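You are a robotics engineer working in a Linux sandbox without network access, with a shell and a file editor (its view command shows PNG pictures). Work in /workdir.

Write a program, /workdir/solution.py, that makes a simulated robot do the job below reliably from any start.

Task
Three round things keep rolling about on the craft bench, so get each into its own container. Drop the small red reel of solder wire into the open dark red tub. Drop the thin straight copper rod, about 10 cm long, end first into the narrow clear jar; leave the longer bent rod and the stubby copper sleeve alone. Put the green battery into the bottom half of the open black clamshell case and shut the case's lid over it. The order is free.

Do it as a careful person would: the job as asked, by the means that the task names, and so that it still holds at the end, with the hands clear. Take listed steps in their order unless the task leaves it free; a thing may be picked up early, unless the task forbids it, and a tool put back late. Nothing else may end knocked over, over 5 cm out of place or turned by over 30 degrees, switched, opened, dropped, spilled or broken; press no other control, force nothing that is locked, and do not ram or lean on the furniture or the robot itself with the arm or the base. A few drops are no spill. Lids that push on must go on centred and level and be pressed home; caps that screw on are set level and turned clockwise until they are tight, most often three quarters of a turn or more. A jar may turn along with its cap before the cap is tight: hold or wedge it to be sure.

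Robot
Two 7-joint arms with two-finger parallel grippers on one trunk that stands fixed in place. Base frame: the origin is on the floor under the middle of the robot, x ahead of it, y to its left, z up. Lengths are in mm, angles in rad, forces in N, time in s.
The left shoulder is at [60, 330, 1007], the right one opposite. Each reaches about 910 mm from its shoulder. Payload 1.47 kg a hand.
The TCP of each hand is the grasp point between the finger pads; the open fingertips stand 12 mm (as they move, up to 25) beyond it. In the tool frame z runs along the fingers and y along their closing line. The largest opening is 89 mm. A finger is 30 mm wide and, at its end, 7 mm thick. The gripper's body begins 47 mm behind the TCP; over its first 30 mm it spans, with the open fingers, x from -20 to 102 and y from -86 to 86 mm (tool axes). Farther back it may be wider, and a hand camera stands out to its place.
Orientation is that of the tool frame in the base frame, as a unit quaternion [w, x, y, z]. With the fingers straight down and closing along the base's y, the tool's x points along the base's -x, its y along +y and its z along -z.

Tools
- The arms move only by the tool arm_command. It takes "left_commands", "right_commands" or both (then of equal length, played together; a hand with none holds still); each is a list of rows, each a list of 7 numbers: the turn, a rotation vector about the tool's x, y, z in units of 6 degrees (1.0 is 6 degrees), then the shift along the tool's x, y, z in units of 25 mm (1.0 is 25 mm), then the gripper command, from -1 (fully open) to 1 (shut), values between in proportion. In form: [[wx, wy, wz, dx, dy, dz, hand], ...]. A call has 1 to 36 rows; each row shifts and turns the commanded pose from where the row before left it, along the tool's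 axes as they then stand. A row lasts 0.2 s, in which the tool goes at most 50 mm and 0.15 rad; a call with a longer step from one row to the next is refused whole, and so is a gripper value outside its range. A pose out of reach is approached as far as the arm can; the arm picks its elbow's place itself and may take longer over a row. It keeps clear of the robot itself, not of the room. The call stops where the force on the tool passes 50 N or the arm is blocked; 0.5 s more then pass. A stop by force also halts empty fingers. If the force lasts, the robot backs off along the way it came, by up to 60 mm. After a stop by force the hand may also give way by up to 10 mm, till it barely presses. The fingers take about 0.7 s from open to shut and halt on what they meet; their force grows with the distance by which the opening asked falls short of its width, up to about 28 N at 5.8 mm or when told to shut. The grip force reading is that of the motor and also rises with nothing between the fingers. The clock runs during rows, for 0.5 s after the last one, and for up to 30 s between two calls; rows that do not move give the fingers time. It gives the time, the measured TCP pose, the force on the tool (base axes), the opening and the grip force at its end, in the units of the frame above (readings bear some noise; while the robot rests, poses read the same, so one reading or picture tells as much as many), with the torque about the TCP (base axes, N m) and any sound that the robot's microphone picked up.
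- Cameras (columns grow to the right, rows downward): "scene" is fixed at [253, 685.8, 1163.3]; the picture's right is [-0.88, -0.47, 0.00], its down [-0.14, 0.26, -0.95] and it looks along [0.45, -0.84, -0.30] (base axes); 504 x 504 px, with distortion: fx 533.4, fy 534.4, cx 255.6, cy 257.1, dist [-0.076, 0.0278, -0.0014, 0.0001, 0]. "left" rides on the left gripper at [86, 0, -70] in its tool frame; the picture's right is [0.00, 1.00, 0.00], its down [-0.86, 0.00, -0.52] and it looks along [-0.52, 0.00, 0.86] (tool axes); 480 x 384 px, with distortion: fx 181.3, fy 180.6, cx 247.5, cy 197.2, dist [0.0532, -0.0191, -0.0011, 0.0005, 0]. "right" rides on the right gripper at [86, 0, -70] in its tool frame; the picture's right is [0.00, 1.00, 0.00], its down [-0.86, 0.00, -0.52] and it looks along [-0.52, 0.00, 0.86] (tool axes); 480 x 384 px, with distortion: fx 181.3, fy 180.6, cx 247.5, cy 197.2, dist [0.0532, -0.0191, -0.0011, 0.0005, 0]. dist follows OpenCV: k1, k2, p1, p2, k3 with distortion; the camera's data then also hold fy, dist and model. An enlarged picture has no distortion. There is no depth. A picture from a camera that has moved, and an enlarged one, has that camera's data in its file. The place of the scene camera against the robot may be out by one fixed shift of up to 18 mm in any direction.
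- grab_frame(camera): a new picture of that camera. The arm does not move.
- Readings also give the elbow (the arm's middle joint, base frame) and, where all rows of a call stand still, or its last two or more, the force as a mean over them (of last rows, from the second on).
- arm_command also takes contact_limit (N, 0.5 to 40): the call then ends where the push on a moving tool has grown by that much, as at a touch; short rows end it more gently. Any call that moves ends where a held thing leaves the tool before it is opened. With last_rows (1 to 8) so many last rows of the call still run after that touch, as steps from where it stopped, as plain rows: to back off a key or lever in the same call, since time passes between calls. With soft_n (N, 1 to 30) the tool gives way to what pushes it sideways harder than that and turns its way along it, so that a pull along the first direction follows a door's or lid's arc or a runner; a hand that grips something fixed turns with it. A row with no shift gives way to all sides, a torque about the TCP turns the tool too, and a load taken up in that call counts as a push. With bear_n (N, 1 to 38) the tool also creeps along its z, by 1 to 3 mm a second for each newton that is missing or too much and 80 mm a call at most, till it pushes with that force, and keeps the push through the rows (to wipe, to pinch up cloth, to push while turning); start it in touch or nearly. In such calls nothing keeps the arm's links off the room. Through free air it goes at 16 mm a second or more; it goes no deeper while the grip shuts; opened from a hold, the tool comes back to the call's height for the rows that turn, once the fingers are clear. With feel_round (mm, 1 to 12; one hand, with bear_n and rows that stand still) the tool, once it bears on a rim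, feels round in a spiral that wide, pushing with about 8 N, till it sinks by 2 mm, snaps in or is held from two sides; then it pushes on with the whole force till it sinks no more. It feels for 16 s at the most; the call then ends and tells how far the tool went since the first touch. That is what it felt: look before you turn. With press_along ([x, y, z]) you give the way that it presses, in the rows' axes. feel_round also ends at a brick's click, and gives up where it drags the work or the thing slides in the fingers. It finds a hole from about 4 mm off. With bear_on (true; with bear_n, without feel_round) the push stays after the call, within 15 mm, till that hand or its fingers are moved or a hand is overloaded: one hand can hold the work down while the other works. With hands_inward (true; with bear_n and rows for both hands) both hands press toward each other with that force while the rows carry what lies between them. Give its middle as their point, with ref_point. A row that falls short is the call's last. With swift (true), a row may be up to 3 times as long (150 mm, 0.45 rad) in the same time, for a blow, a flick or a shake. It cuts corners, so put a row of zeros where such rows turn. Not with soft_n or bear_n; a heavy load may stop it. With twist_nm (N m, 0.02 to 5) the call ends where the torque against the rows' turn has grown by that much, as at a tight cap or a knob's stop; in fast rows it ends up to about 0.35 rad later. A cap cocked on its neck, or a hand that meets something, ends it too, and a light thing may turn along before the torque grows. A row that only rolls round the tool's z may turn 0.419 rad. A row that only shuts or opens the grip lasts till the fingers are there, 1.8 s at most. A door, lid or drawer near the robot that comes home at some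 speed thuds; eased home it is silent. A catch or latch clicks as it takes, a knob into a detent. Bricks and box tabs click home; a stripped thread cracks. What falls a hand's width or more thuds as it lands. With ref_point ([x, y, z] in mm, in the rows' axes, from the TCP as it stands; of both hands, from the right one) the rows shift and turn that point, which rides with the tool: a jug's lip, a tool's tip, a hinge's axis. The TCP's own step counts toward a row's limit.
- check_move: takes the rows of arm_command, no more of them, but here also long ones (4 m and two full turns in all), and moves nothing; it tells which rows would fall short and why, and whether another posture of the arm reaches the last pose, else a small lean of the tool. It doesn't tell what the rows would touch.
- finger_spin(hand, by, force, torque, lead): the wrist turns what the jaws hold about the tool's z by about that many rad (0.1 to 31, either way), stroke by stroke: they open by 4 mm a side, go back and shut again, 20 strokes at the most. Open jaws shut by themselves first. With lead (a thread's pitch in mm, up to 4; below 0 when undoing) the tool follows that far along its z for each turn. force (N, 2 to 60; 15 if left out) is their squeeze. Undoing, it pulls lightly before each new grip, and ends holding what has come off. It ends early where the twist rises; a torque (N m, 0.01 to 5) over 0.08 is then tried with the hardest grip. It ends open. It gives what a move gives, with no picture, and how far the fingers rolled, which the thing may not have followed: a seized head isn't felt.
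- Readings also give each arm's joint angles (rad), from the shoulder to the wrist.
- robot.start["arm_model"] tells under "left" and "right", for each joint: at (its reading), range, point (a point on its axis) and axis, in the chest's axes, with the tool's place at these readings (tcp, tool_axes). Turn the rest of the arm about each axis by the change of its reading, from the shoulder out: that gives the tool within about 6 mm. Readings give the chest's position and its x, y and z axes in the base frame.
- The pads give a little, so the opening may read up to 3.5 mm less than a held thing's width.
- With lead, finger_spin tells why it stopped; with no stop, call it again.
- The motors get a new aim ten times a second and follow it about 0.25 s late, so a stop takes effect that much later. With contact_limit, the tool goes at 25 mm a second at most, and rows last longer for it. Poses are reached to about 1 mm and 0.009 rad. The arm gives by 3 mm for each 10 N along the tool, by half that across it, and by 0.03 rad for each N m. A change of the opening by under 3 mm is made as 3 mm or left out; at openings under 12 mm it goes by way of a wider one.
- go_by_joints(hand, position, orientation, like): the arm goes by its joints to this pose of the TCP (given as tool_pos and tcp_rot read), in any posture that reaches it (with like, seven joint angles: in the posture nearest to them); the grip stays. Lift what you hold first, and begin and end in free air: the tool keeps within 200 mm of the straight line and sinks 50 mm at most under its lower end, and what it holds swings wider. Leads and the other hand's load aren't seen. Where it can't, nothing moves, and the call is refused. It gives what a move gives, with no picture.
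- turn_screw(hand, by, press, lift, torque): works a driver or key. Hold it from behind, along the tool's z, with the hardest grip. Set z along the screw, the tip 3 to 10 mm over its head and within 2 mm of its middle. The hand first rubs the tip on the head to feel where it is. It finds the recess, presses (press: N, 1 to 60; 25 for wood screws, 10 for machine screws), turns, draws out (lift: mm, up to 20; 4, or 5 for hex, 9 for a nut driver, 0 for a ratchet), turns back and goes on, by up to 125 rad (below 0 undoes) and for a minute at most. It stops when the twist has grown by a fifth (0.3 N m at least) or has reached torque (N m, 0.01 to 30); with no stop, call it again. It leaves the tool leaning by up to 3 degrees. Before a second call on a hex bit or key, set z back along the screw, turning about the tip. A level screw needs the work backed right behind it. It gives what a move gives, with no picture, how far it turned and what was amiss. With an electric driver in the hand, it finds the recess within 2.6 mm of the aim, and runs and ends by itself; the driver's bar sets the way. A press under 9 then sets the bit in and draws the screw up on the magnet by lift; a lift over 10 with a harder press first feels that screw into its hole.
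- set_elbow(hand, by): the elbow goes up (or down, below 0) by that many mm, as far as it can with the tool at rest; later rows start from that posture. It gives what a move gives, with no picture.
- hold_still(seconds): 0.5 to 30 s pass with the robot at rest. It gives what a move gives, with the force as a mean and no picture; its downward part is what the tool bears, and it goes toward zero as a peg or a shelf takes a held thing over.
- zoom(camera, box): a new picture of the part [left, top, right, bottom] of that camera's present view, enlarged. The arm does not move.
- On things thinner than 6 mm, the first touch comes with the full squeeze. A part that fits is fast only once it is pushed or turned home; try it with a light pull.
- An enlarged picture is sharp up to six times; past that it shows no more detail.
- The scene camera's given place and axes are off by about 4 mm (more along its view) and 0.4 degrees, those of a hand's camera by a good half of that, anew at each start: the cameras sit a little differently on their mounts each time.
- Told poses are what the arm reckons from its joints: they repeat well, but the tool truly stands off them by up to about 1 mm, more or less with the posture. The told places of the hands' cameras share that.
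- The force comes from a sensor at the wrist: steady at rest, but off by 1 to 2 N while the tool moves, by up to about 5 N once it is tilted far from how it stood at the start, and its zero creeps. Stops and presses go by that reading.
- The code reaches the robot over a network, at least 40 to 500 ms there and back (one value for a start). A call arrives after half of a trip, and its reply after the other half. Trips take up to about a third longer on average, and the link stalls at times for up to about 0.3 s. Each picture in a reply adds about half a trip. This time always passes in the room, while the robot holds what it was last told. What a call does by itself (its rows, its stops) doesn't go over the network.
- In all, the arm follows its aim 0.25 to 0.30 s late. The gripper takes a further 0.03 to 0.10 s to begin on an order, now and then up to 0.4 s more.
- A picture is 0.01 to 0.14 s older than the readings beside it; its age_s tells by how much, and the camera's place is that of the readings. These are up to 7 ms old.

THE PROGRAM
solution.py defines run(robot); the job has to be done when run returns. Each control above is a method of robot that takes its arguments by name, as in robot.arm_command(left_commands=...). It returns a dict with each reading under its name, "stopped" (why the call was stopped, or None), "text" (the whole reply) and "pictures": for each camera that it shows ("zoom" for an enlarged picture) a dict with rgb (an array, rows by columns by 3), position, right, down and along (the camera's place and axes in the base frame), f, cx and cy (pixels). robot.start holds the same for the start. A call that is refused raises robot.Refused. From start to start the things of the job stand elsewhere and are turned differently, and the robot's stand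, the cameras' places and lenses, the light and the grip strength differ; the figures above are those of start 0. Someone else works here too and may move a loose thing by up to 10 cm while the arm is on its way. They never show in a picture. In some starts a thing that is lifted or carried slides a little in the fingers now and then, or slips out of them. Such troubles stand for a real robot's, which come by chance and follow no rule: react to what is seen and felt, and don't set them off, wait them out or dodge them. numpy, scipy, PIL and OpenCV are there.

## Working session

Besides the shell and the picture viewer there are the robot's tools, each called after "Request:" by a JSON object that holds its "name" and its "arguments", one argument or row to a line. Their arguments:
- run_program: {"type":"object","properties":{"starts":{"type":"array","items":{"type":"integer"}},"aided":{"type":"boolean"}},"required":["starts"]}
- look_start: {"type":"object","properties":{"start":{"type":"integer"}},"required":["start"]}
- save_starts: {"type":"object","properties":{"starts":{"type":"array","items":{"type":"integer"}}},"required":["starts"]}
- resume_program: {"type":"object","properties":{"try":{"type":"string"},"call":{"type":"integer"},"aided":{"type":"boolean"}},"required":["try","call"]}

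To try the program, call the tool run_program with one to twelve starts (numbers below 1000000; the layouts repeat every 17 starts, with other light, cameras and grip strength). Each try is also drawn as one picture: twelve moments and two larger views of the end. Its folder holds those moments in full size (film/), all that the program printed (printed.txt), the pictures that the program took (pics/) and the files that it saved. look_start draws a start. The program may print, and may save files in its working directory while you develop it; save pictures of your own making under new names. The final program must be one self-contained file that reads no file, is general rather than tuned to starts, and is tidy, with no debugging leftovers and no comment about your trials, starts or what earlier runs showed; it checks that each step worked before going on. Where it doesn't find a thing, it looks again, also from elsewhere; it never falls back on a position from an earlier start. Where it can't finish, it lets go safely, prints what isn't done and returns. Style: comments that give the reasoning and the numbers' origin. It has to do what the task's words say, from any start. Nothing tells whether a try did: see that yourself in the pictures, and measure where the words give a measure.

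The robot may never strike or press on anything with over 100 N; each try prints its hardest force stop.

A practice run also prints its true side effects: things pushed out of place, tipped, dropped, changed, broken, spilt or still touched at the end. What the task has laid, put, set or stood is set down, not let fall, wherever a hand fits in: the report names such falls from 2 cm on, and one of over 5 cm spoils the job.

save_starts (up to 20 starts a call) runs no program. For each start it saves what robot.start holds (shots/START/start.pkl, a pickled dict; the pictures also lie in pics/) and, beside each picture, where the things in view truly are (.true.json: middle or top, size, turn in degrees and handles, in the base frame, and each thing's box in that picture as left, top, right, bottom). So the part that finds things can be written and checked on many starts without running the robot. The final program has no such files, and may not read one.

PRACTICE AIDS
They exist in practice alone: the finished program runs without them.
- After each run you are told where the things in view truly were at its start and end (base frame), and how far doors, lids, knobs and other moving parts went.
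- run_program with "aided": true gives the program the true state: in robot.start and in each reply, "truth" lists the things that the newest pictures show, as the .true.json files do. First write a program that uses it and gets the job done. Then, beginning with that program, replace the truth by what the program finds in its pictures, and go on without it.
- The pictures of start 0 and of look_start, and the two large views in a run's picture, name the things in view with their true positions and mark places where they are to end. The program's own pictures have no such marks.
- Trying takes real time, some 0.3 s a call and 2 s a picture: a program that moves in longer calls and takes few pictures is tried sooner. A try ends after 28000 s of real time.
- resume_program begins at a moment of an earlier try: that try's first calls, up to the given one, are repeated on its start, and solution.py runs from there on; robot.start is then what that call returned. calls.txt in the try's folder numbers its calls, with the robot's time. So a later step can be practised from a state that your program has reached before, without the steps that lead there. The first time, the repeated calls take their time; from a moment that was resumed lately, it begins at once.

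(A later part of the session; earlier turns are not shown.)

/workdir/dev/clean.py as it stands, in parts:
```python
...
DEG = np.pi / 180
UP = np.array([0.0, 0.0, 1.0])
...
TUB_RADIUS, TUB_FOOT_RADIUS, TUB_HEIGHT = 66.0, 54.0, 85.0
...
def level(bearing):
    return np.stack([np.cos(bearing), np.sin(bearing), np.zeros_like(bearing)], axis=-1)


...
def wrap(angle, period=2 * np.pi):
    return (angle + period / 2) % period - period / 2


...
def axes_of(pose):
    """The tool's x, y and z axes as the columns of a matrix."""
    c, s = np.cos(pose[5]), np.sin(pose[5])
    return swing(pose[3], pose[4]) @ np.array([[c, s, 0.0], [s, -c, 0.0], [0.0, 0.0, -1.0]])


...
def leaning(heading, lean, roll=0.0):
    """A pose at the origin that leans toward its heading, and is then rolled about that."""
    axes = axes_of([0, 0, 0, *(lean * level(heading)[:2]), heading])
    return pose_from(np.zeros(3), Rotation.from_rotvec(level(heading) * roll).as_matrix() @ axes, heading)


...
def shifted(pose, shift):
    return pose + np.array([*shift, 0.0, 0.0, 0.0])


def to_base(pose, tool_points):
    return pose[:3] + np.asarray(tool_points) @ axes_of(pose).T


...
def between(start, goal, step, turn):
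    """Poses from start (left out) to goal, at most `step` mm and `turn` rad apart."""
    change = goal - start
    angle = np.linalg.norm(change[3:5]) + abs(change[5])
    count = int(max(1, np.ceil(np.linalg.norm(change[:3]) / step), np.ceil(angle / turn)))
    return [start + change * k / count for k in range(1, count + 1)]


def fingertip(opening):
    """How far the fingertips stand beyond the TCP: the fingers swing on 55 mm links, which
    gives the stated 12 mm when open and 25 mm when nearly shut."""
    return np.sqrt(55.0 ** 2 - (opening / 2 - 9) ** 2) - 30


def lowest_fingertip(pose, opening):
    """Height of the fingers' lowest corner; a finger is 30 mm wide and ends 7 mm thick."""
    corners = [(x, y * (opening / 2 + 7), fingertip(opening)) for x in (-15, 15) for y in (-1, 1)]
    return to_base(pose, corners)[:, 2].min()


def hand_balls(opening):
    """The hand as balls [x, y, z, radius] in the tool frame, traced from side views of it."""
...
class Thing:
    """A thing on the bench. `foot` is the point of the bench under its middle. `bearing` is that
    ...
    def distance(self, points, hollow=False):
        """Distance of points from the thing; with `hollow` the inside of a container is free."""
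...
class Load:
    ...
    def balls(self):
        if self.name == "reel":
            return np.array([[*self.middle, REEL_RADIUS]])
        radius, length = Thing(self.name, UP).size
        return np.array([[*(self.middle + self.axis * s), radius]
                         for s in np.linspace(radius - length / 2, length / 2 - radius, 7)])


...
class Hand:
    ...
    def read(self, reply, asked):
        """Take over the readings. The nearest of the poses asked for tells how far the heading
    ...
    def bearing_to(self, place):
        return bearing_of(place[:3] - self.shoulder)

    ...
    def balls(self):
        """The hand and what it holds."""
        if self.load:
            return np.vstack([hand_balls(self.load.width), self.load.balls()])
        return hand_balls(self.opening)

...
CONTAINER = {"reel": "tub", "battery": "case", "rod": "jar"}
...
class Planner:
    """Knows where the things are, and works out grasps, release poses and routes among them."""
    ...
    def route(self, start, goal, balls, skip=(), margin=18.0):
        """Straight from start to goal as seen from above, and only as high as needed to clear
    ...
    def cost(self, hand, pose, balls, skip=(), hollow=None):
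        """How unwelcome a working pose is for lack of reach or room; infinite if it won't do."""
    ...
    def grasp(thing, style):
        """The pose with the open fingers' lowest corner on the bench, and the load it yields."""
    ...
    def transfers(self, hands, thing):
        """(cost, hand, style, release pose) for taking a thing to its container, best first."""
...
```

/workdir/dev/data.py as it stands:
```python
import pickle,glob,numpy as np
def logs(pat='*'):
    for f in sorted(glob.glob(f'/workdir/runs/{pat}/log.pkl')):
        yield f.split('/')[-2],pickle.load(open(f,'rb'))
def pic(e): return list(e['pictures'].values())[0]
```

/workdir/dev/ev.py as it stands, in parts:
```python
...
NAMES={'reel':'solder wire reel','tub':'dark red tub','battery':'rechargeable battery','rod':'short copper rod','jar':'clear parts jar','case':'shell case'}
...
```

```bash
cd /workdir; cat > dev/stats.py <<'E'
import sys,glob,re,collections,numpy as np
D=collections.defaultdict(list)
for f in sorted(sum((glob.glob(f'/workdir/runs/{p}/notes.txt') for p in sys.argv[1:]),[])):
    run=f.split('/')[-2]; L=open(f).read().split('\n')
    for l in L:
        m=re.match(r'(\d+)  loc (\S+) (\w+) (lying)? (\d) (\d+) (\S+) next (\S+) \[ *(\S+) +(\S+)\]',l)
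        if m:
            n,who,name,ly,nv,reach,s,nx,ex,ey=m.groups(); e=np.hypot(float(ex),float(ey))
            D[(who,name,ly or '',nv,reach if who=='has_moved' else '', 'ok' if e<16 else 'far')].append((float(s),float(nx),e,run,n))
        m=re.match(r'(\d+)  held (\S+) .*err \[ *(\S+) +(\S+) +(\S+)\]',l)
        if m: D[('held','','','','','')].append((float(m[2]),0,np.hypot(float(m[3]),float(m[4])),run,m[1]))
        m=re.match(r'(\d+)  injar (\S+)',l)
        if m: D[('injar','','','','',float(m[2])>.4 and 'ok' or 'far')].append((float(m[2]),0,0,run,m[1]))
for k,v in sorted(D.items()):
    lo=min(v); hi=max(v); nx=max(v,key=lambda a:a[1]); e=max(v,key=lambda a:a[2])
    print(' '.join(k).ljust(36),str(len(v)).rjust(4),f'score {lo[0]:.2f}({lo[3][4:]}:{lo[4]}) med {np.median([a[0] for a in v]):.2f} max {hi[0]:.2f}({hi[3][4:]}:{hi[4]}) next {nx[1]:.2f}'+(f' err {e[2]:.0f}({e[3][4:]}:{e[4]})' if k[-1]!='far' else ''))
E
python3 dev/stats.py '011*' '012*'
```

```text
<genexpr> jar  1  ok                  168 score 0.35(start101:127) med 0.50 max 0.57(start102:40) next 0.25 err 9(start12:8)
find battery lying 2  ok               76 score 0.85(start108:63) med 0.91 max 0.95(start102:85) next 0.00 err 14(start102:63)
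find case  2  ok                      108 score 0.54(start111:30) med 0.73 max 0.97(start109:39) next 0.66 err 12(start106:39)
find jar  4  ok                        84 score 0.26(start101:125) med 0.48 max 0.58(start104:6) next 0.28 err 7(start109:71)
find reel  2  far                       4 score 0.00(start111:32) med 0.07 max 0.15(start111:32) next 0.15
find reel  2  ok                       34 score 0.78(start103:8) med 0.89 max 0.97(start6:8) next 0.38 err 5(start7:8)
find reel lying 2  far                  4 score 0.00(start111:32) med 0.09 max 0.21(start111:32) next 0.20
find reel lying 2  ok                  34 score 0.50(start105:8) med 0.60 max 0.66(start7:8) next 0.64 err 15(start12:8)
find rod lying 2  ok                  136 score 0.82(start7:43) med 0.95 max 0.97(start108:10) next 0.71 err 6(start7:75)
find tub  2  ok                        36 score 0.38(start101:6) med 0.79 max 0.93(start107:6) next 0.40 err 15(start105:6)
has_moved battery lying 1 130 ok       20 score 0.50(start108:70) med 0.86 max 0.90(start101:48) next 0.00 err 6(start101:48)
has_moved battery lying 1 9 ok         20 score 0.50(start108:70) med 0.86 max 0.90(start101:48) next 0.00 err 6(start101:48)
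has_moved case  2 130 far               1 score 0.38(start106:60) med 0.38 max 0.38(start106:60) next 0.37
has_moved case  2 130 ok               47 score 0.39(start105:60) med 0.54 max 0.73(start103:103) next 0.54 err 10(start106:57)
has_moved case  2 9 ok                 48 score 0.37(start106:60) med 0.54 max 0.73(start103:103) next 0.00 err 10(start106:57)
has_moved jar  1 130 ok                36 score 0.36(start109:118) med 0.50 max 0.58(start110:111) next 0.37 err 8(start105:114)
has_moved jar  1 9 ok                  36 score 0.36(start109:118) med 0.50 max 0.58(start110:111) next 0.36 err 8(start105:114)
has_moved reel  1 130 ok               17 score 0.67(start105:15) med 0.77 max 0.82(start101:15) next 0.25 err 4(start106:15)
has_moved reel  1 9 ok                 17 score 0.67(start105:15) med 0.77 max 0.82(start101:15) next 0.00 err 4(start106:15)
has_moved rod lying 1 130 ok           17 score 0.80(start7:103) med 0.89 max 0.93(start109:103) next 0.60 err 6(start106:103)
has_moved rod lying 1 9 ok             17 score 0.80(start7:103) med 0.89 max 0.93(start109:103) next 0.00 err 6(start106:103)
has_moved tub  2 130 ok                30 score 0.27(start104:27) med 0.43 max 0.66(start102:24) next 0.35 err 15(start110:27)
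has_moved tub  2 9 ok                  30 score 0.27(start104:27) med 0.43 max 0.66(start102:24) next 0.36 err 11(start110:27)
held                                   36 score 0.56(start101:114) med 0.72 max 0.93(start105:111) next 0.00 err 7(start7:112)
injar     far                          68 score 0.01(start6:10) med 0.04 max 0.15(start7:43) next 0.00
injar     ok                           16 score 0.65(start7:133) med 0.75 max 0.85(start110:129) next 0.00 err 0(start12:129)
is_inside battery lying 1  ok          16 score 0.85(start110:63) med 0.87 max 0.91(start101:63) next 0.00 err 6(start108:85)
is_inside battery lying 2  far         76 score 0.00(start108:63) med 0.04 max 0.15(start109:8) next 0.13
is_inside reel  2  far                 35 score 0.00(start12:8) med 0.00 max 0.07(start111:32) next 0.04
is_inside reel  2  ok                   1 score 0.10(start111:32) med 0.10 max 0.10(start111:32) next 0.07 err 13(start111:32)
is_inside reel lying 1  ok             15 score 0.36(start100:31) med 0.50 max 0.61(start102:31) next 0.37 err 8(start101:31)
is_inside reel lying 2  far            34 score 0.00(start12:8) med 0.00 max 0.01(start101:8) next 0.01
is_inside reel lying 2  ok              4 score 0.17(start111:32) med 0.22 max 0.40(start111:42) next 0.30 err 4(start111:32)
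```

```bash
cd /workdir; sed -n '18,26p' runs/012_start111/calls.txt | cut -c1-600; ls runs/012_start111 runs/012_start111/film; python3 - <<'E'
exec(open('/workdir/dev/ev.py').read())
for name,log in logs('012_start111'):
    for e in log:
        if 18<=e['n']<=23: print(e['n'],e['tag'][:4],e['state']['left_tool_pos'],e['state']['left_gripper_width'],e['state']['left_contact_force'],e['state']['time'],{k:(t.get('centre'),t.get('tilt')) for k,t in e['truth'].items() if 'reel' in k or 'tub' in k},list(e['pictures']))
E
```

```text
18 38.2 s arm_command
19 40.1 s arm_command
20 41.5 s arm_command
21 41.9 s check_move
22 47.0 s arm_command
23 47.5 s check_move
24 51.2 s arm_command
25 51.5 s check_move
26 55.7 s arm_command
runs/012_start111:
calls.txt
film
film.png
log.pkl
notes.txt
pics
printed.txt
solution.py

runs/012_start111/film:
00_0s.png
01_15s.png
02_37s.png
03_56s.png
04_78s.png
05_89s.png
06_109s.png
07_126s.png
08_160s.png
09_178s.png
10_211s.png
11_228s.png
```

```bash
cd /workdir; python3 - <<'E'
exec(open('/workdir/dev/clean.py').read())
np.set_printoptions(suppress=True,precision=1,linewidth=200)
P=Planner(); P.bench=724.
d=np.array([50,-50,0.])
P.things={'reel':Thing('reel',np.array([609,-45,724.])+d),'tub':Thing('tub',np.array([740,150,724.])+d),'jar':Thing('jar',np.array([800,20,724.])+d),'case':Thing('case',np.array([746,-136,724.])+d,18*DEG),'battery':Thing('battery',np.array([610,90,724.])+d,0,True),'rod':Thing('rod',np.array([680,15,724.])+d,0,True)}
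import pickle
st=pickle.load(open('/workdir/runs/012_start111/log.pkl','rb'))[0]
class R: pass
r=R(); r.start=pickle.load(open('/workdir/shots/0/start.pkl','rb'))
hands=[Hand(r,'left'),Hand(r,'right')]
c,h,style,rel=P.transfers(hands,P.things['reel'])[0]
g,load=P.grasp(P.things['reel'],style); h.load=load
start=shifted(load.origin,UP*40)
path=P.route(start,shifted(rel,UP*85),h.balls(),('reel',),14)
rows=[p for s,gl in zip([start]+path,path) for p in between(s,gl,20,.13)]
for k,p in enumerate(rows): print(k+1,p[:3],p[3:]/DEG,'reel',to_base(p,load.middle))
E
```

```text
1 [656.4 -93.1 811.2] [ 19.6 -13.9 -35.4] reel [659. -95. 794.]
2 [664.2 -82.5 811.2] [ 19.8 -13.5 -34.4] reel [666.9 -84.4 794. ]
3 [672.1 -71.9 811.2] [ 19.9 -13.1 -33.4] reel [674.7 -73.7 794. ]
4 [679.9 -61.3 810.6] [ 20.1 -12.8 -32.4] reel [682.6 -63.1 793.4]
5 [687.8 -50.8 810. ] [ 20.3 -12.4 -31.4] reel [690.5 -52.4 792.9]
6 [695.6 -40.2 812.9] [ 20.5 -12.  -30.4] reel [698.4 -41.8 795.7]
7 [703.5 -29.6 815.8] [ 20.7 -11.7 -29.4] reel [706.2 -31.1 798.6]
8 [708.7 -22.5 828.4] [ 20.8 -11.4 -28.7] reel [711.5 -24.  811.2]
9 [714.  -15.4 840.9] [ 20.9 -11.2 -28.1] reel [716.7 -16.9 823.8]
10 [719.2  -8.4 853.5] [ 21.  -10.9 -27.4] reel [722.   -9.8 836.3]
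11 [727.1   2.2 861. ] [ 21.2 -10.5 -26.4] reel [729.9   0.8 843.8]
12 [734.9  12.8 868.4] [ 21.4 -10.2 -25.4] reel [737.8  11.5 851.2]
13 [742.8  23.4 868.4] [ 21.6  -9.8 -24.4] reel [745.6  22.1 851.2]
14 [750.6  34.  868.4] [ 21.8  -9.4 -23.4] reel [753.5  32.7 851.2]
15 [758.5  44.6 871.3] [ 22.   -9.1 -22.5] reel [761.4  43.4 854.1]
16 [766.3  55.2 874.1] [ 22.2  -8.7 -21.5] reel [769.3  54.  856.9]
17 [774.2  65.8 874.1] [ 22.3  -8.3 -20.5] reel [777.2  64.7 856.9]
18 [782.   76.4 874.1] [ 22.5  -8.  -19.5] reel [785.1  75.3 857. ]
19 [789.9  87.  874.1] [ 22.7  -7.6 -18.5] reel [793.   85.9 857. ]
20 [797.8  97.6 874.1] [ 22.9  -7.2 -17.5] reel [800.9  96.6 857. ]
21 [797.8  97.6 857. ] [ 22.9  -7.2 -17.5] reel [800.9  96.6 839.8]
```

```bash
cd /workdir; cat > dev/margins.py <<'E'
import sys,glob,re,collections,numpy as np
D=collections.defaultdict(list)
for f in sorted(sum((glob.glob(f'/workdir/runs/{p}/notes.txt') for p in sys.argv[1:]),[])):
    run=f.split('/')[-2]; L=open(f).read().split('\n')
    for a,b in zip(L,L[1:]):
        m=re.match(r'(\d+)  loc has_moved (\w+) (lying)? (\d) 9 (\S+)',a); k=re.match(r'(\d+)  loc has_moved (\w+) (lying)? (\d) 130 (\S+) next (\S+)',b)
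        if m and k: D[m[2]].append((round(max(float(k[6]),0)-float(m[5]),2),round(float(k[5])-float(m[5]),2),float(m[5]),run[4:],m[1]))
for k,v in D.items(): print(k,sorted(v)[::-1][:4],'|',sorted(v,key=lambda a:-a[1])[:3])
E
python3 dev/margins.py '011*' '012*'
cat > dev/feas.py <<'E'
import sys,pickle,time
exec(open('/workdir/dev/clean.py').read())
np.set_printoptions(suppress=True,precision=1,linewidth=200)
class R: pass
r=R(); r.start=pickle.load(open('/workdir/shots/0/start.pkl','rb'))
hands=[Hand(r,'left'),Hand(r,'right')]
rng=np.random.default_rng(int(sys.argv[3]) if len(sys.argv)>3 else 0)
def scene(d):
    P=Planner(); P.bench=724.
    P.things={'reel':Thing('reel',np.array([609,-45,724.])+d),'tub':Thing('tub',np.array([740,150,724.])+d),'jar':Thing('jar',np.array([800,20,724.])+d),'case':Thing('case',np.array([746,-136,724.])+d,18*DEG),'battery':Thing('battery',np.array([610,90,724.])+d,0,True),'rod':Thing('rod',np.array([680,15,724.])+d,0,True)}
    return P
def body(t):
    rad,L=t.size
    if t.name=='reel': return np.array([[*t.middle,27.]])
    return np.array([[*(t.middle+t.axis*s),rad] for s in np.linspace(rad-L/2,L/2-rad,9)])
name=sys.argv[1]; N=int(sys.argv[2]); bad=[]; n=0
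while n<N:
    d=np.array([rng.choice([0,0,50]),rng.choice([0,0,-50,50,100]),0.]); P=scene(d); t=P.things[name]
    t.foot=t.foot+level(rng.uniform(0,2*np.pi))*rng.uniform(50,100)
    if name!='reel': t.bearing=rng.uniform(-np.pi/2,np.pi/2)
    if name!='reel': P.things.pop('reel')
    if name=='rod': P.things.pop('battery'); P.things['case'].lid=0.
    b=body(t); g=min((o.distance(b[:,:3])-b[:,3]+(10 if k=='tub' else 0)).min() for k,o in P.things.items() if k!=name)
    if g<0 or t.foot[0]-d[0]<545: continue
    n+=1; o=P.transfers(hands,t)
    if not o:
        later=False
        for k in CONTAINER:
            if k!=name: P.things.pop(k,None)
        if name!='battery': P.things['case'].lid=0.
        later=bool(P.transfers(hands,t))
        bad.append(later); print('none',d[:2],t.foot[:2]-d[:2],round(t.bearing/DEG),'gap',round(g),'later ok' if later else '')
print(name,'infeasible',len(bad),'even later',len(bad)-sum(bad),'of',N)
E
(time python3 dev/feas.py rod 100) > /tmp/rod.txt 2>&1 & python3 dev/feas.py battery 100; python3 dev/feas.py reel 100; wait; cat /tmp/rod.txt
```

```text
reel [(-0.47, 0.0, 0.67, 'start105', '15'), (-0.52, 0.0, 0.73, 'start12', '15'), (-0.53, 0.0, 0.78, 'start102', '15'), (-0.55, 0.0, 0.77, 'start108', '15')] | [(-0.52, 0.0, 0.73, 'start12', '15'), (-0.56, 0.0, 0.74, 'start3', '15'), (-0.58, 0.0, 0.76, 'start6', '15')]
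tub [(-0.05, 0.01, 0.27, 'start110', '27'), (-0.08, 0.0, 0.34, 'start102', '27'), (-0.08, 0.0, 0.28, 'start12', '27'), (-0.09, 0.0, 0.34, 'start106', '27')] | [(-0.48, 0.02, 0.48, 'start12', '24'), (-0.1, 0.01, 0.29, 'start3', '27'), (-0.11, 0.01, 0.3, 'start6', '27')]
battery [(-0.5, 0.0, 0.5, 'start108', '70'), (-0.77, 0.0, 0.77, 'start102', '70'), (-0.82, 0.0, 0.82, 'start102', '126'), (-0.82, 0.0, 0.82, 'start100', '48')] | [(-0.87, 0.0, 0.87, 'start12', '48'), (-0.85, 0.0, 0.85, 'start3', '48'), (-0.86, 0.0, 0.86, 'start6', '48')]
case [(0.0, 0.01, 0.37, 'start106', '60'), (-0.06, 0.0, 0.47, 'start6', '60'), (-0.06, 0.0, 0.42, 'start3', '60'), (-0.07, 0.0, 0.52, 'start106', '81')] | [(0.0, 0.01, 0.37, 'start106', '60'), (-0.12, 0.0, 0.51, 'start12', '57'), (-0.08, 0.0, 0.44, 'start12', '60')]
rod [(-0.3, 0.0, 0.86, 'start107', '147'), (-0.3, 0.0, 0.81, 'start106', '103'), (-0.31, 0.0, 0.8, 'start7', '103'), (-0.33, 0.0, 0.93, 'start109', '103')] | [(-0.36, 0.0, 0.89, 'start12', '103'), (-0.41, 0.0, 0.9, 'start3', '103'), (-0.34, 0.0, 0.89, 'start6', '103')]
jar [(-0.14, 0.0, 0.37, 'start6', '114'), (-0.14, 0.0, 0.36, 'start109', '118'), (-0.15, 0.0, 0.39, 'start7', '118'), (-0.15, 0.0, 0.39, 'start103', '137')] | [(-0.23, 0.0, 0.57, 'start12', '111'), (-0.18, 0.0, 0.41, 'start12', '114'), (-0.24, 0.0, 0.57, 'start3', '111')]
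none [ 50. 100.] [672.3 114. ] -63 gap 14 
none [50. 50.] [707.4  87. ] -7 gap 4 
none [  0. -50.] [667.8 128.7] -77 gap 12 
none [  0. -50.] [667.5  98.7] 69 gap 11 
none [50. 50.] [665.8 117.8] 13 gap 0 
none [0. 0.] [706.1  85.2] -63 gap 2 
none [0. 0.] [688.5  98.9] -56 gap 8 
none [50.  0.] [657.6 161.1] 62 gap 16 
none [50.  0.] [678.  125.4] -60 gap 3 
none [  0. 100.] [678.   99.7] -5 gap 5 
battery infeasible 10 even later 10 of 100
reel infeasible 0 even later 0 of 100
none [  0. -50.] [763.3 -21. ] -90 gap 2 
none [ 50. 100.] [742.3  39. ] -63 gap 13 
none [0. 0.] [744.2  65.1] 77 gap 4 
none [ 50. 100.] [764.2  52.1] -78 gap 1 
none [50.  0.] [684.9 109.3] -49 gap 9 
none [ 50. -50.] [724. -13.] 58 gap 24 
none [  0. 100.] [745.2  81.7] -79 gap 4 
none [ 50. -50.] [764.   67.5] 13 gap 26 
none [0. 0.] [694.  -82.9] 16 gap 8 
none [50.  0.] [712.   92.3] -55 gap 4 
none [ 50. 100.] [717.4  53.5] -77 gap 4 
none [  0. -50.] [737.8  53.7] -77 gap 4 
none [0. 0.] [758.5  23.9] -56 gap 4 
none [  0. 100.] [736.7  60.4] -19 gap 3 
none [50.  0.] [679.4 -67.2] 41 gap 20 
none [50.  0.] [713.5 106.3] -61 gap 4 
none [50.  0.] [730.6  -5.8] -89 gap 27 
none [  0. -50.] [693.1 102.9] -59 gap 6 
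none [50. 50.] [713.1 107.9] 31 gap 4 
rod infeasible 19 even later 19 of 100

real	0m45.409s
user	0m45.089s
sys	0m0.060s
```

```bash
cd /workdir; cat > dev/feas2.py <<'E'
import sys
src=open('/workdir/dev/feas.py').read()
exec(src[:src.index('name=sys.argv[1]')])
_dist=Thing.distance
CONE=False
def dist(self,points,hollow=False):
    d=_dist(self,points,hollow)
    if CONE and self.name=='tub':
        h=np.clip((points[...,2]-self.foot[2])/TUB_HEIGHT,0,1); return d+(1-h)*12
    return d
Thing.distance=dist
def generic(P,t,ends=False,slacks=(13,)):
    out=[]
    rad,L=t.size
    for hand in hands:
        outward=hand.bearing_to(t.foot)-t.bearing
        for half,lean,roll,off,slack in product((0,np.pi),(-45,-30,-15,0,15,30,45,60),(-10,0,10) if t.name=='rod' else ((0,) if ends else (-30,-20,0,20,30)),(0,) if ends else (-L/2+8,-L/4,0,L/4,L/2-8),slacks):
            turn=outward+wrap(half+(np.pi/2 if ends else 0)-outward)
            w=L if ends else 2*rad
            pose=leaning(t.bearing+turn,lean*DEG,roll*DEG); ax=axes_of(pose)
            corner=12*np.clip(lean/20,-1,1)
            pose[:3]=t.middle-ax@np.array([-corner,0,fingertip(w)-rad])+t.axis*off
            pose[2]+=t.foot[2]-lowest_fingertip(pose,w+slack)
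            c=P.cost(hand,pose,hand_balls(w+slack),skip=(t.name,))
            if c<np.inf: out.append((round(c),hand.name,round(turn/DEG),lean,roll,off))
    return sorted(out)
name=sys.argv[1]; N=int(sys.argv[2]); n=0
while n<N:
    d=np.array([rng.choice([0,0,50]),rng.choice([0,0,-50,50,100]),0.]); P=scene(d); t=P.things[name]
    t.foot=t.foot+level(rng.uniform(0,2*np.pi))*rng.uniform(50,100)
    if name!='reel': t.bearing=rng.uniform(-np.pi/2,np.pi/2)
    if name!='reel': P.things.pop('reel')
    if name=='rod': P.things.pop('battery'); P.things['case'].lid=0.
    b=body(t); g=min((o.distance(b[:,:3])-b[:,3]+(10 if k=='tub' else 0)).min() for k,o in P.things.items() if k!=name)
    if g<0 or t.foot[0]-d[0]<545: continue
    n+=1; CONE=False; o=P.transfers(hands,t)
    if not o:
        res=[]
        for CONE in (False,True):
            res.append((len(P.transfers(hands,t)),generic(P,t)[:1],generic(P,t,True)[:1] if name=='battery' else ''))
        print(d[:2],t.foot[:2]-d[:2],round(t.bearing/DEG),'gap',round(g),res[0],'CONE',res[1])
E
python3 dev/feas2.py rod 100 > /tmp/rod.txt 2>&1 & python3 dev/feas2.py battery 100;  wait; echo; cat /tmp/rod.txt
```

```text
[ 50. 100.] [672.3 114. ] -63 gap 14 (0, [], [(29, 'left', 90, 60, 0, 0)]) CONE (0, [], [(9, 'left', 90, 45, 0, 0)])
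[50. 50.] [707.4  87. ] -7 gap 4 (0, [], []) CONE (0, [(29, 'left', 0, 60, 30, -17.0)], [])
[  0. -50.] [667.8 128.7] -77 gap 12 (0, [], []) CONE (0, [], [(16, 'left', 90, 45, 0, 0)])
[  0. -50.] [667.5  98.7] 69 gap 11 (0, [(0, 'left', -180, 0, 20, -17.0)], []) CONE (176, [(0, 'left', -180, -30, 0, -17.0)], [])
[50. 50.] [665.8 117.8] 13 gap 0 (0, [(2, 'left', -180, 0, 20, -17.0)], []) CONE (124, [(0, 'left', -180, -30, 0, -17.0)], [])
[0. 0.] [706.1  85.2] -63 gap 13 (0, [], []) CONE (0, [(27, 'left', 0, 0, 30, 17.0)], [])
[0. 0.] [688.5  98.9] -56 gap 8 (0, [], []) CONE (0, [], [(29, 'left', 90, 60, 0, 0)])
[  0. 100.] [666.7 135.4] -19 gap 8 (0, [(16, 'left', 180, 15, -30, -17.0)], []) CONE (0, [(4, 'left', 180, 0, -30, -17.0)], [])
[50.  0.] [657.6 161.1] 62 gap 16 (0, [(16, 'left', 0, 60, -30, -17.0)], []) CONE (8, [(3, 'left', 0, 45, -30, -17.0)], [(29, 'left', -90, 60, 0, 0)])
[50.  0.] [678.  125.4] -60 gap 3 (0, [], []) CONE (0, [], [])

[  0. -50.] [763.3 -21. ] -90 gap 2 (0, [(21, 'right', 180, 30, -10, 0)], '') CONE (0, [(21, 'right', 180, 30, -10, 0)], '')
[ 50. 100.] [742.3  39. ] -63 gap 13 (0, [(8, 'left', 0, 15, 10, 0)], '') CONE (0, [(8, 'left', 0, 15, 10, 0)], '')
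[0. 0.] [744.2  65.1] 77 gap 4 (0, [(5, 'right', 0, 30, -10, -42.0)], '') CONE (0, [(5, 'right', 0, 30, -10, -42.0)], '')
[ 50. 100.] [764.2  52.1] -78 gap 1 (0, [], '') CONE (0, [], '')
[50.  0.] [684.9 109.3] -49 gap 9 (0, [], '') CONE (0, [(14, 'left', 0, 60, 10, -42.0)], '')
[ 50. -50.] [724. -13.] 58 gap 24 (0, [(0, 'right', 0, 15, -10, -25.0)], '') CONE (0, [(0, 'right', 0, 15, -10, -25.0)], '')
[  0. 100.] [745.2  81.7] -79 gap 4 (0, [(26, 'left', 0, 0, 10, 25.0)], '') CONE (0, [(26, 'left', 0, 0, 10, 25.0)], '')
[ 50. -50.] [764.   67.5] 13 gap 26 (0, [(13, 'left', 0, 60, 10, -42.0)], '') CONE (16, [(1, 'left', 0, 45, 10, -42.0)], '')
[0. 0.] [694.  -82.9] 16 gap 8 (0, [], '') CONE (0, [], '')
[50.  0.] [712.   92.3] -55 gap 16 (0, [], '') CONE (0, [], '')
[ 50. 100.] [717.4  53.5] -77 gap 4 (0, [(3, 'left', 0, 0, 10, 0)], '') CONE (0, [(3, 'left', 0, 0, 10, 0)], '')
[  0. -50.] [737.8  53.7] -77 gap 4 (0, [(14, 'right', 0, 0, 10, 0)], '') CONE (0, [(14, 'right', 0, 0, 10, 0)], '')
[0. 0.] [758.5  23.9] -56 gap 4 (0, [(17, 'left', 0, 15, 10, -25.0)], '') CONE (0, [(17, 'left', 0, 15, 10, -25.0)], '')
[  0. 100.] [736.7  60.4] -19 gap 3 (0, [(30, 'left', 0, 60, 10, -42.0)], '') CONE (0, [(13, 'left', 0, 60, 10, -42.0)], '')
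[50.  0.] [679.4 -67.2] 41 gap 20 (0, [(6, 'right', -180, -15, 10, 42.0)], '') CONE (0, [(6, 'right', -180, -15, 10, 42.0)], '')
[50.  0.] [713.5 106.3] -61 gap 4 (0, [], '') CONE (0, [], '')
[50.  0.] [730.6  -5.8] -89 gap 27 (0, [(13, 'right', 180, 15, -10, 25.0)], '') CONE (0, [(13, 'right', 180, 15, -10, 25.0)], '')
[  0. -50.] [693.1 102.9] -59 gap 6 (0, [], '') CONE (0, [(32, 'right', 180, 30, -10, 42.0)], '')
[50. 50.] [713.1 107.9] 31 gap 4 (0, [(13, 'left', 0, 60, 10, -42.0)], '') CONE (32, [(4, 'left', 0, 45, -10, -42.0)], '')
```

```bash
cd /workdir; grep -H MOVED runs/00[5-9]*/printed.txt runs/00[5-9]*/notes.txt runs/010*/notes.txt 2>/dev/null | cut -c1-220 | head -30; python3 - <<'E'
exec(open('/workdir/dev/ev.py').read())
for name,log in logs('00[89]*'):
    last={}
    for e in log:
        for k in ('reel','battery','rod'):
            t=e['truth'].get(NAMES[k])
            if t:
                c=np.array(t['centre'])
                if k in last and np.linalg.norm(c-last[k])>20 and c[2]<742 and last[k][2]<742 and c[0]-e['truth'][NAMES['jar']]['centre'][0]<-70: print(name,e['n'],k,last[k],c,t['yaw'],'tub',e['truth'][NAMES['tub']]['centre'])
                last[k]=c
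E
```

```text
runs/008_start1/printed.txt:   MOVED solder wire reel [609.0, -95.0, 739.0] -> [604.0, -106.0, 739.0] yaw -173.0 tilt 0 call 22 arm_command t 25.6 L [608.0, -94.1, 798.7] R [500.5, -430.2, 1005.7]
runs/008_start1/printed.txt:   MOVED solder wire reel [604.0, -105.0, 739.0] -> [604.0, -105.0, 784.0] yaw -173.0 tilt 0 call 40 arm_command t 50.2 L [604.0, -104.7, 798.5] R [499.4, -430.6, 1005.5]
runs/008_start1/printed.txt:   MOVED solder wire reel [604.0, -105.0, 784.0] -> [744.0, 99.0, 843.0] yaw -153.0 tilt 0 call 44 arm_command t 55.5 L [743.6, 99.4, 858.3] R [499.4, -430.5, 1005.5]
runs/008_start1/printed.txt:   MOVED solder wire reel [744.0, 99.0, 843.0] -> [745.0, 98.0, 757.0] yaw -153.0 tilt 0 call 47 arm_command t 60.4 L [744.9, 98.4, 771.9] R [499.4, -430.6, 1005.5]
runs/008_start1/printed.txt:   MOVED solder wire reel [745.0, 98.0, 757.0] -> [744.0, 98.0, 760.0] yaw -153.0 tilt 0 call 49 arm_command t 61.4 L [744.1, 98.4, 774.7] R [499.4, -430.6, 1005.5]
runs/008_start1/printed.txt:   MOVED solder wire reel [744.0, 98.0, 760.0] -> [746.0, 98.0, 743.0] yaw -152.0 tilt 0 call 50 arm_command t 62.8 L [744.2, 98.3, 775.0] R [499.4, -430.5, 1005.5]
runs/008_start1/printed.txt:   MOVED rechargeable battery [610.0, 40.0, 733.0] -> [610.0, 40.0, 778.0] yaw 180.0 tilt 2 call 62 arm_command t 81.2 L [501.3, 430.9, 1005.9] R [610.5, 40.5, 798.4]
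runs/008_start1/printed.txt:   MOVED rechargeable battery [610.0, 40.0, 778.0] -> [746.0, -186.0, 785.0] yaw -128.0 tilt 11 call 66 arm_command t 86.3 L [501.3, 430.9, 1005.9] R [742.5, -183.0, 806.4]
runs/008_start1/printed.txt:   MOVED rechargeable battery [746.0, -186.0, 785.0] -> [746.0, -186.0, 735.0] yaw -128.0 tilt 11 call 69 arm_command t 89.7 L [501.3, 430.9, 1005.9] R [742.2, -182.3, 756.3]
runs/008_start1/printed.txt:   MOVED clamshell case lid [770.0, -264.0, 809.0] -> [747.0, -189.0, 787.0] yaw None tilt None call 78 arm_command t 106.4 L [501.3, 430.9, 1005.9] R [744.4, -164.8, 829.8]
runs/008_start1/printed.txt:   MOVED clamshell case lid [747.0, -189.0, 787.0] -> [746.0, -188.0, 784.0] yaw None tilt None call 79 arm_command t 107.2 L [501.3, 430.8, 1006.0] R [745.0, -162.1, 826.4]
runs/008_start1/printed.txt:   MOVED clamshell case lid [746.0, -188.0, 784.0] -> [746.0, -185.0, 779.0] yaw None tilt None call 80 arm_command t 109.6 L [501.3, 430.9, 1005.9] R [744.8, -161.8, 818.3]
runs/008_start1/printed.txt:   MOVED short copper rod [680.0, -35.0, 728.0] -> [680.0, -35.0, 772.0] yaw 180.0 tilt 3 call 91 arm_command t 121.2 L [501.3, 430.8, 1005.9] R [646.9, -34.9, 798.0]
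runs/008_start1/printed.txt:   MOVED short copper rod [680.0, -35.0, 773.0] -> [800.0, -31.0, 903.0] yaw -150.0 tilt 90 call 95 arm_command t 129.4 L [501.3, 430.9, 1005.9] R [774.6, -33.7, 936.4]
runs/008_start1/printed.txt:   MOVED short copper rod [800.0, -30.0, 903.0] -> [809.0, -7.0, 873.0] yaw -111.0 tilt 63 call 98 arm_command t 136.9 L [501.3, 430.9, 1005.9] R [774.9, -31.8, 870.4]
runs/008_start16/printed.txt:   MOVED solder wire reel [659.0, 56.0, 739.0] -> [658.0, 57.0, 783.0] yaw -179.0 tilt 0 call 22 arm_command t 27.6 L [656.6, 57.2, 798.7] R [499.3, -429.6, 1004.9]
runs/008_start16/printed.txt:   MOVED solder wire reel [658.0, 56.0, 783.0] -> [796.0, 249.0, 844.0] yaw -161.0 tilt 0 call 26 arm_command t 33.4 L [794.2, 249.4, 859.0] R [499.3, -429.6, 1004.8]
runs/008_start16/printed.txt:   MOVED solder wire reel [796.0, 249.0, 843.0] -> [795.0, 249.0, 758.0] yaw -161.0 tilt 0 call 29 arm_command t 38.7 L [792.6, 249.2, 773.0] R [499.3, -429.6, 1004.9]
runs/008_start16/printed.txt:   MOVED solder wire reel [795.0, 249.0, 761.0] -> [791.0, 248.0, 743.0] yaw -159.0 tilt 0 call 32 arm_command t 41.5 L [793.1, 249.2, 776.1] R [499.2, -429.6, 1004.9]
runs/008_start16/printed.txt:   MOVED rechargeable battery [660.0, 190.0, 732.0] -> [660.0, 190.0, 777.0] yaw 180.0 tilt 2 call 43 arm_command t 56.1 L [656.2, 190.0, 799.6] R [499.3, -429.6, 1004.9]
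runs/008_start16/printed.txt:   MOVED rechargeable battery [660.0, 190.0, 777.0] -> [763.0, -47.0, 784.0] yaw 154.0 tilt 2 call 47 arm_command t 61.8 L [759.5, -45.2, 806.3] R [499.2, -429.7, 1004.8]
runs/008_start16/printed.txt:   MOVED rechargeable battery [763.0, -47.0, 784.0] -> [764.0, -47.0, 734.0] yaw 153.0 tilt 1 call 50 arm_command t 65.9 L [760.6, -45.6, 756.2] R [499.2, -429.6, 1004.9]
runs/008_start16/printed.txt:   MOVED rechargeable battery [764.0, -47.0, 734.0] -> [765.0, -44.0, 734.0] yaw 153.0 tilt 23 call 52 arm_command t 67.8 L [759.3, -45.6, 756.3] R [499.2, -429.6, 1004.9]
runs/008_start16/printed.txt:   MOVED clamshell case lid [821.0, -114.0, 809.0] -> [797.0, -38.0, 786.0] yaw None tilt None call 60 arm_command t 91.0 L [502.3, 430.9, 1005.0] R [790.0, -14.8, 830.1]
runs/008_start16/printed.txt:   MOVED clamshell case lid [797.0, -38.0, 786.0] -> [796.0, -37.0, 783.0] yaw None tilt None call 61 arm_command t 91.9 L [502.3, 430.9, 1005.0] R [789.7, -12.3, 825.9]
runs/008_start16/printed.txt:   MOVED clamshell case lid [796.0, -37.0, 783.0] -> [796.0, -35.0, 779.0] yaw None tilt None call 62 arm_command t 94.9 L [502.3, 430.9, 1005.0] R [789.8, -13.2, 819.3]
runs/008_start16/printed.txt:   MOVED short copper rod [730.0, 115.0, 728.0] -> [729.0, 115.0, 773.0] yaw 180.0 tilt 4 call 74 arm_command t 114.1 L [696.4, 115.6, 798.1] R [500.3, -430.3, 1003.8]
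runs/008_start16/printed.txt:   MOVED short copper rod [730.0, 115.0, 773.0] -> [852.0, 121.0, 903.0] yaw -132.0 tilt 90 call 78 arm_command t 122.6 L [826.0, 120.3, 935.0] R [500.4, -430.3, 1003.8]
runs/008_start16/printed.txt:   MOVED short copper rod [852.0, 121.0, 903.0] -> [850.0, 120.0, 808.0] yaw -135.0 tilt 90 call 81 arm_command t 127.8 L [824.1, 119.9, 840.4] R [500.4, -430.3, 1003.8]
runs/008_start16/printed.txt:   MOVED short copper rod [850.0, 120.0, 808.0] -> [850.0, 120.0, 779.0] yaw -140.0 tilt 90 call 83 arm_command t 129.6 L [824.2, 120.0, 840.4] R [500.4, -430.3, 1003.8]
009_start7 72 rod [680. -35. 728.] [674.  62. 728.] 162.0 tub [740.0, 100.0, 767.0]
```

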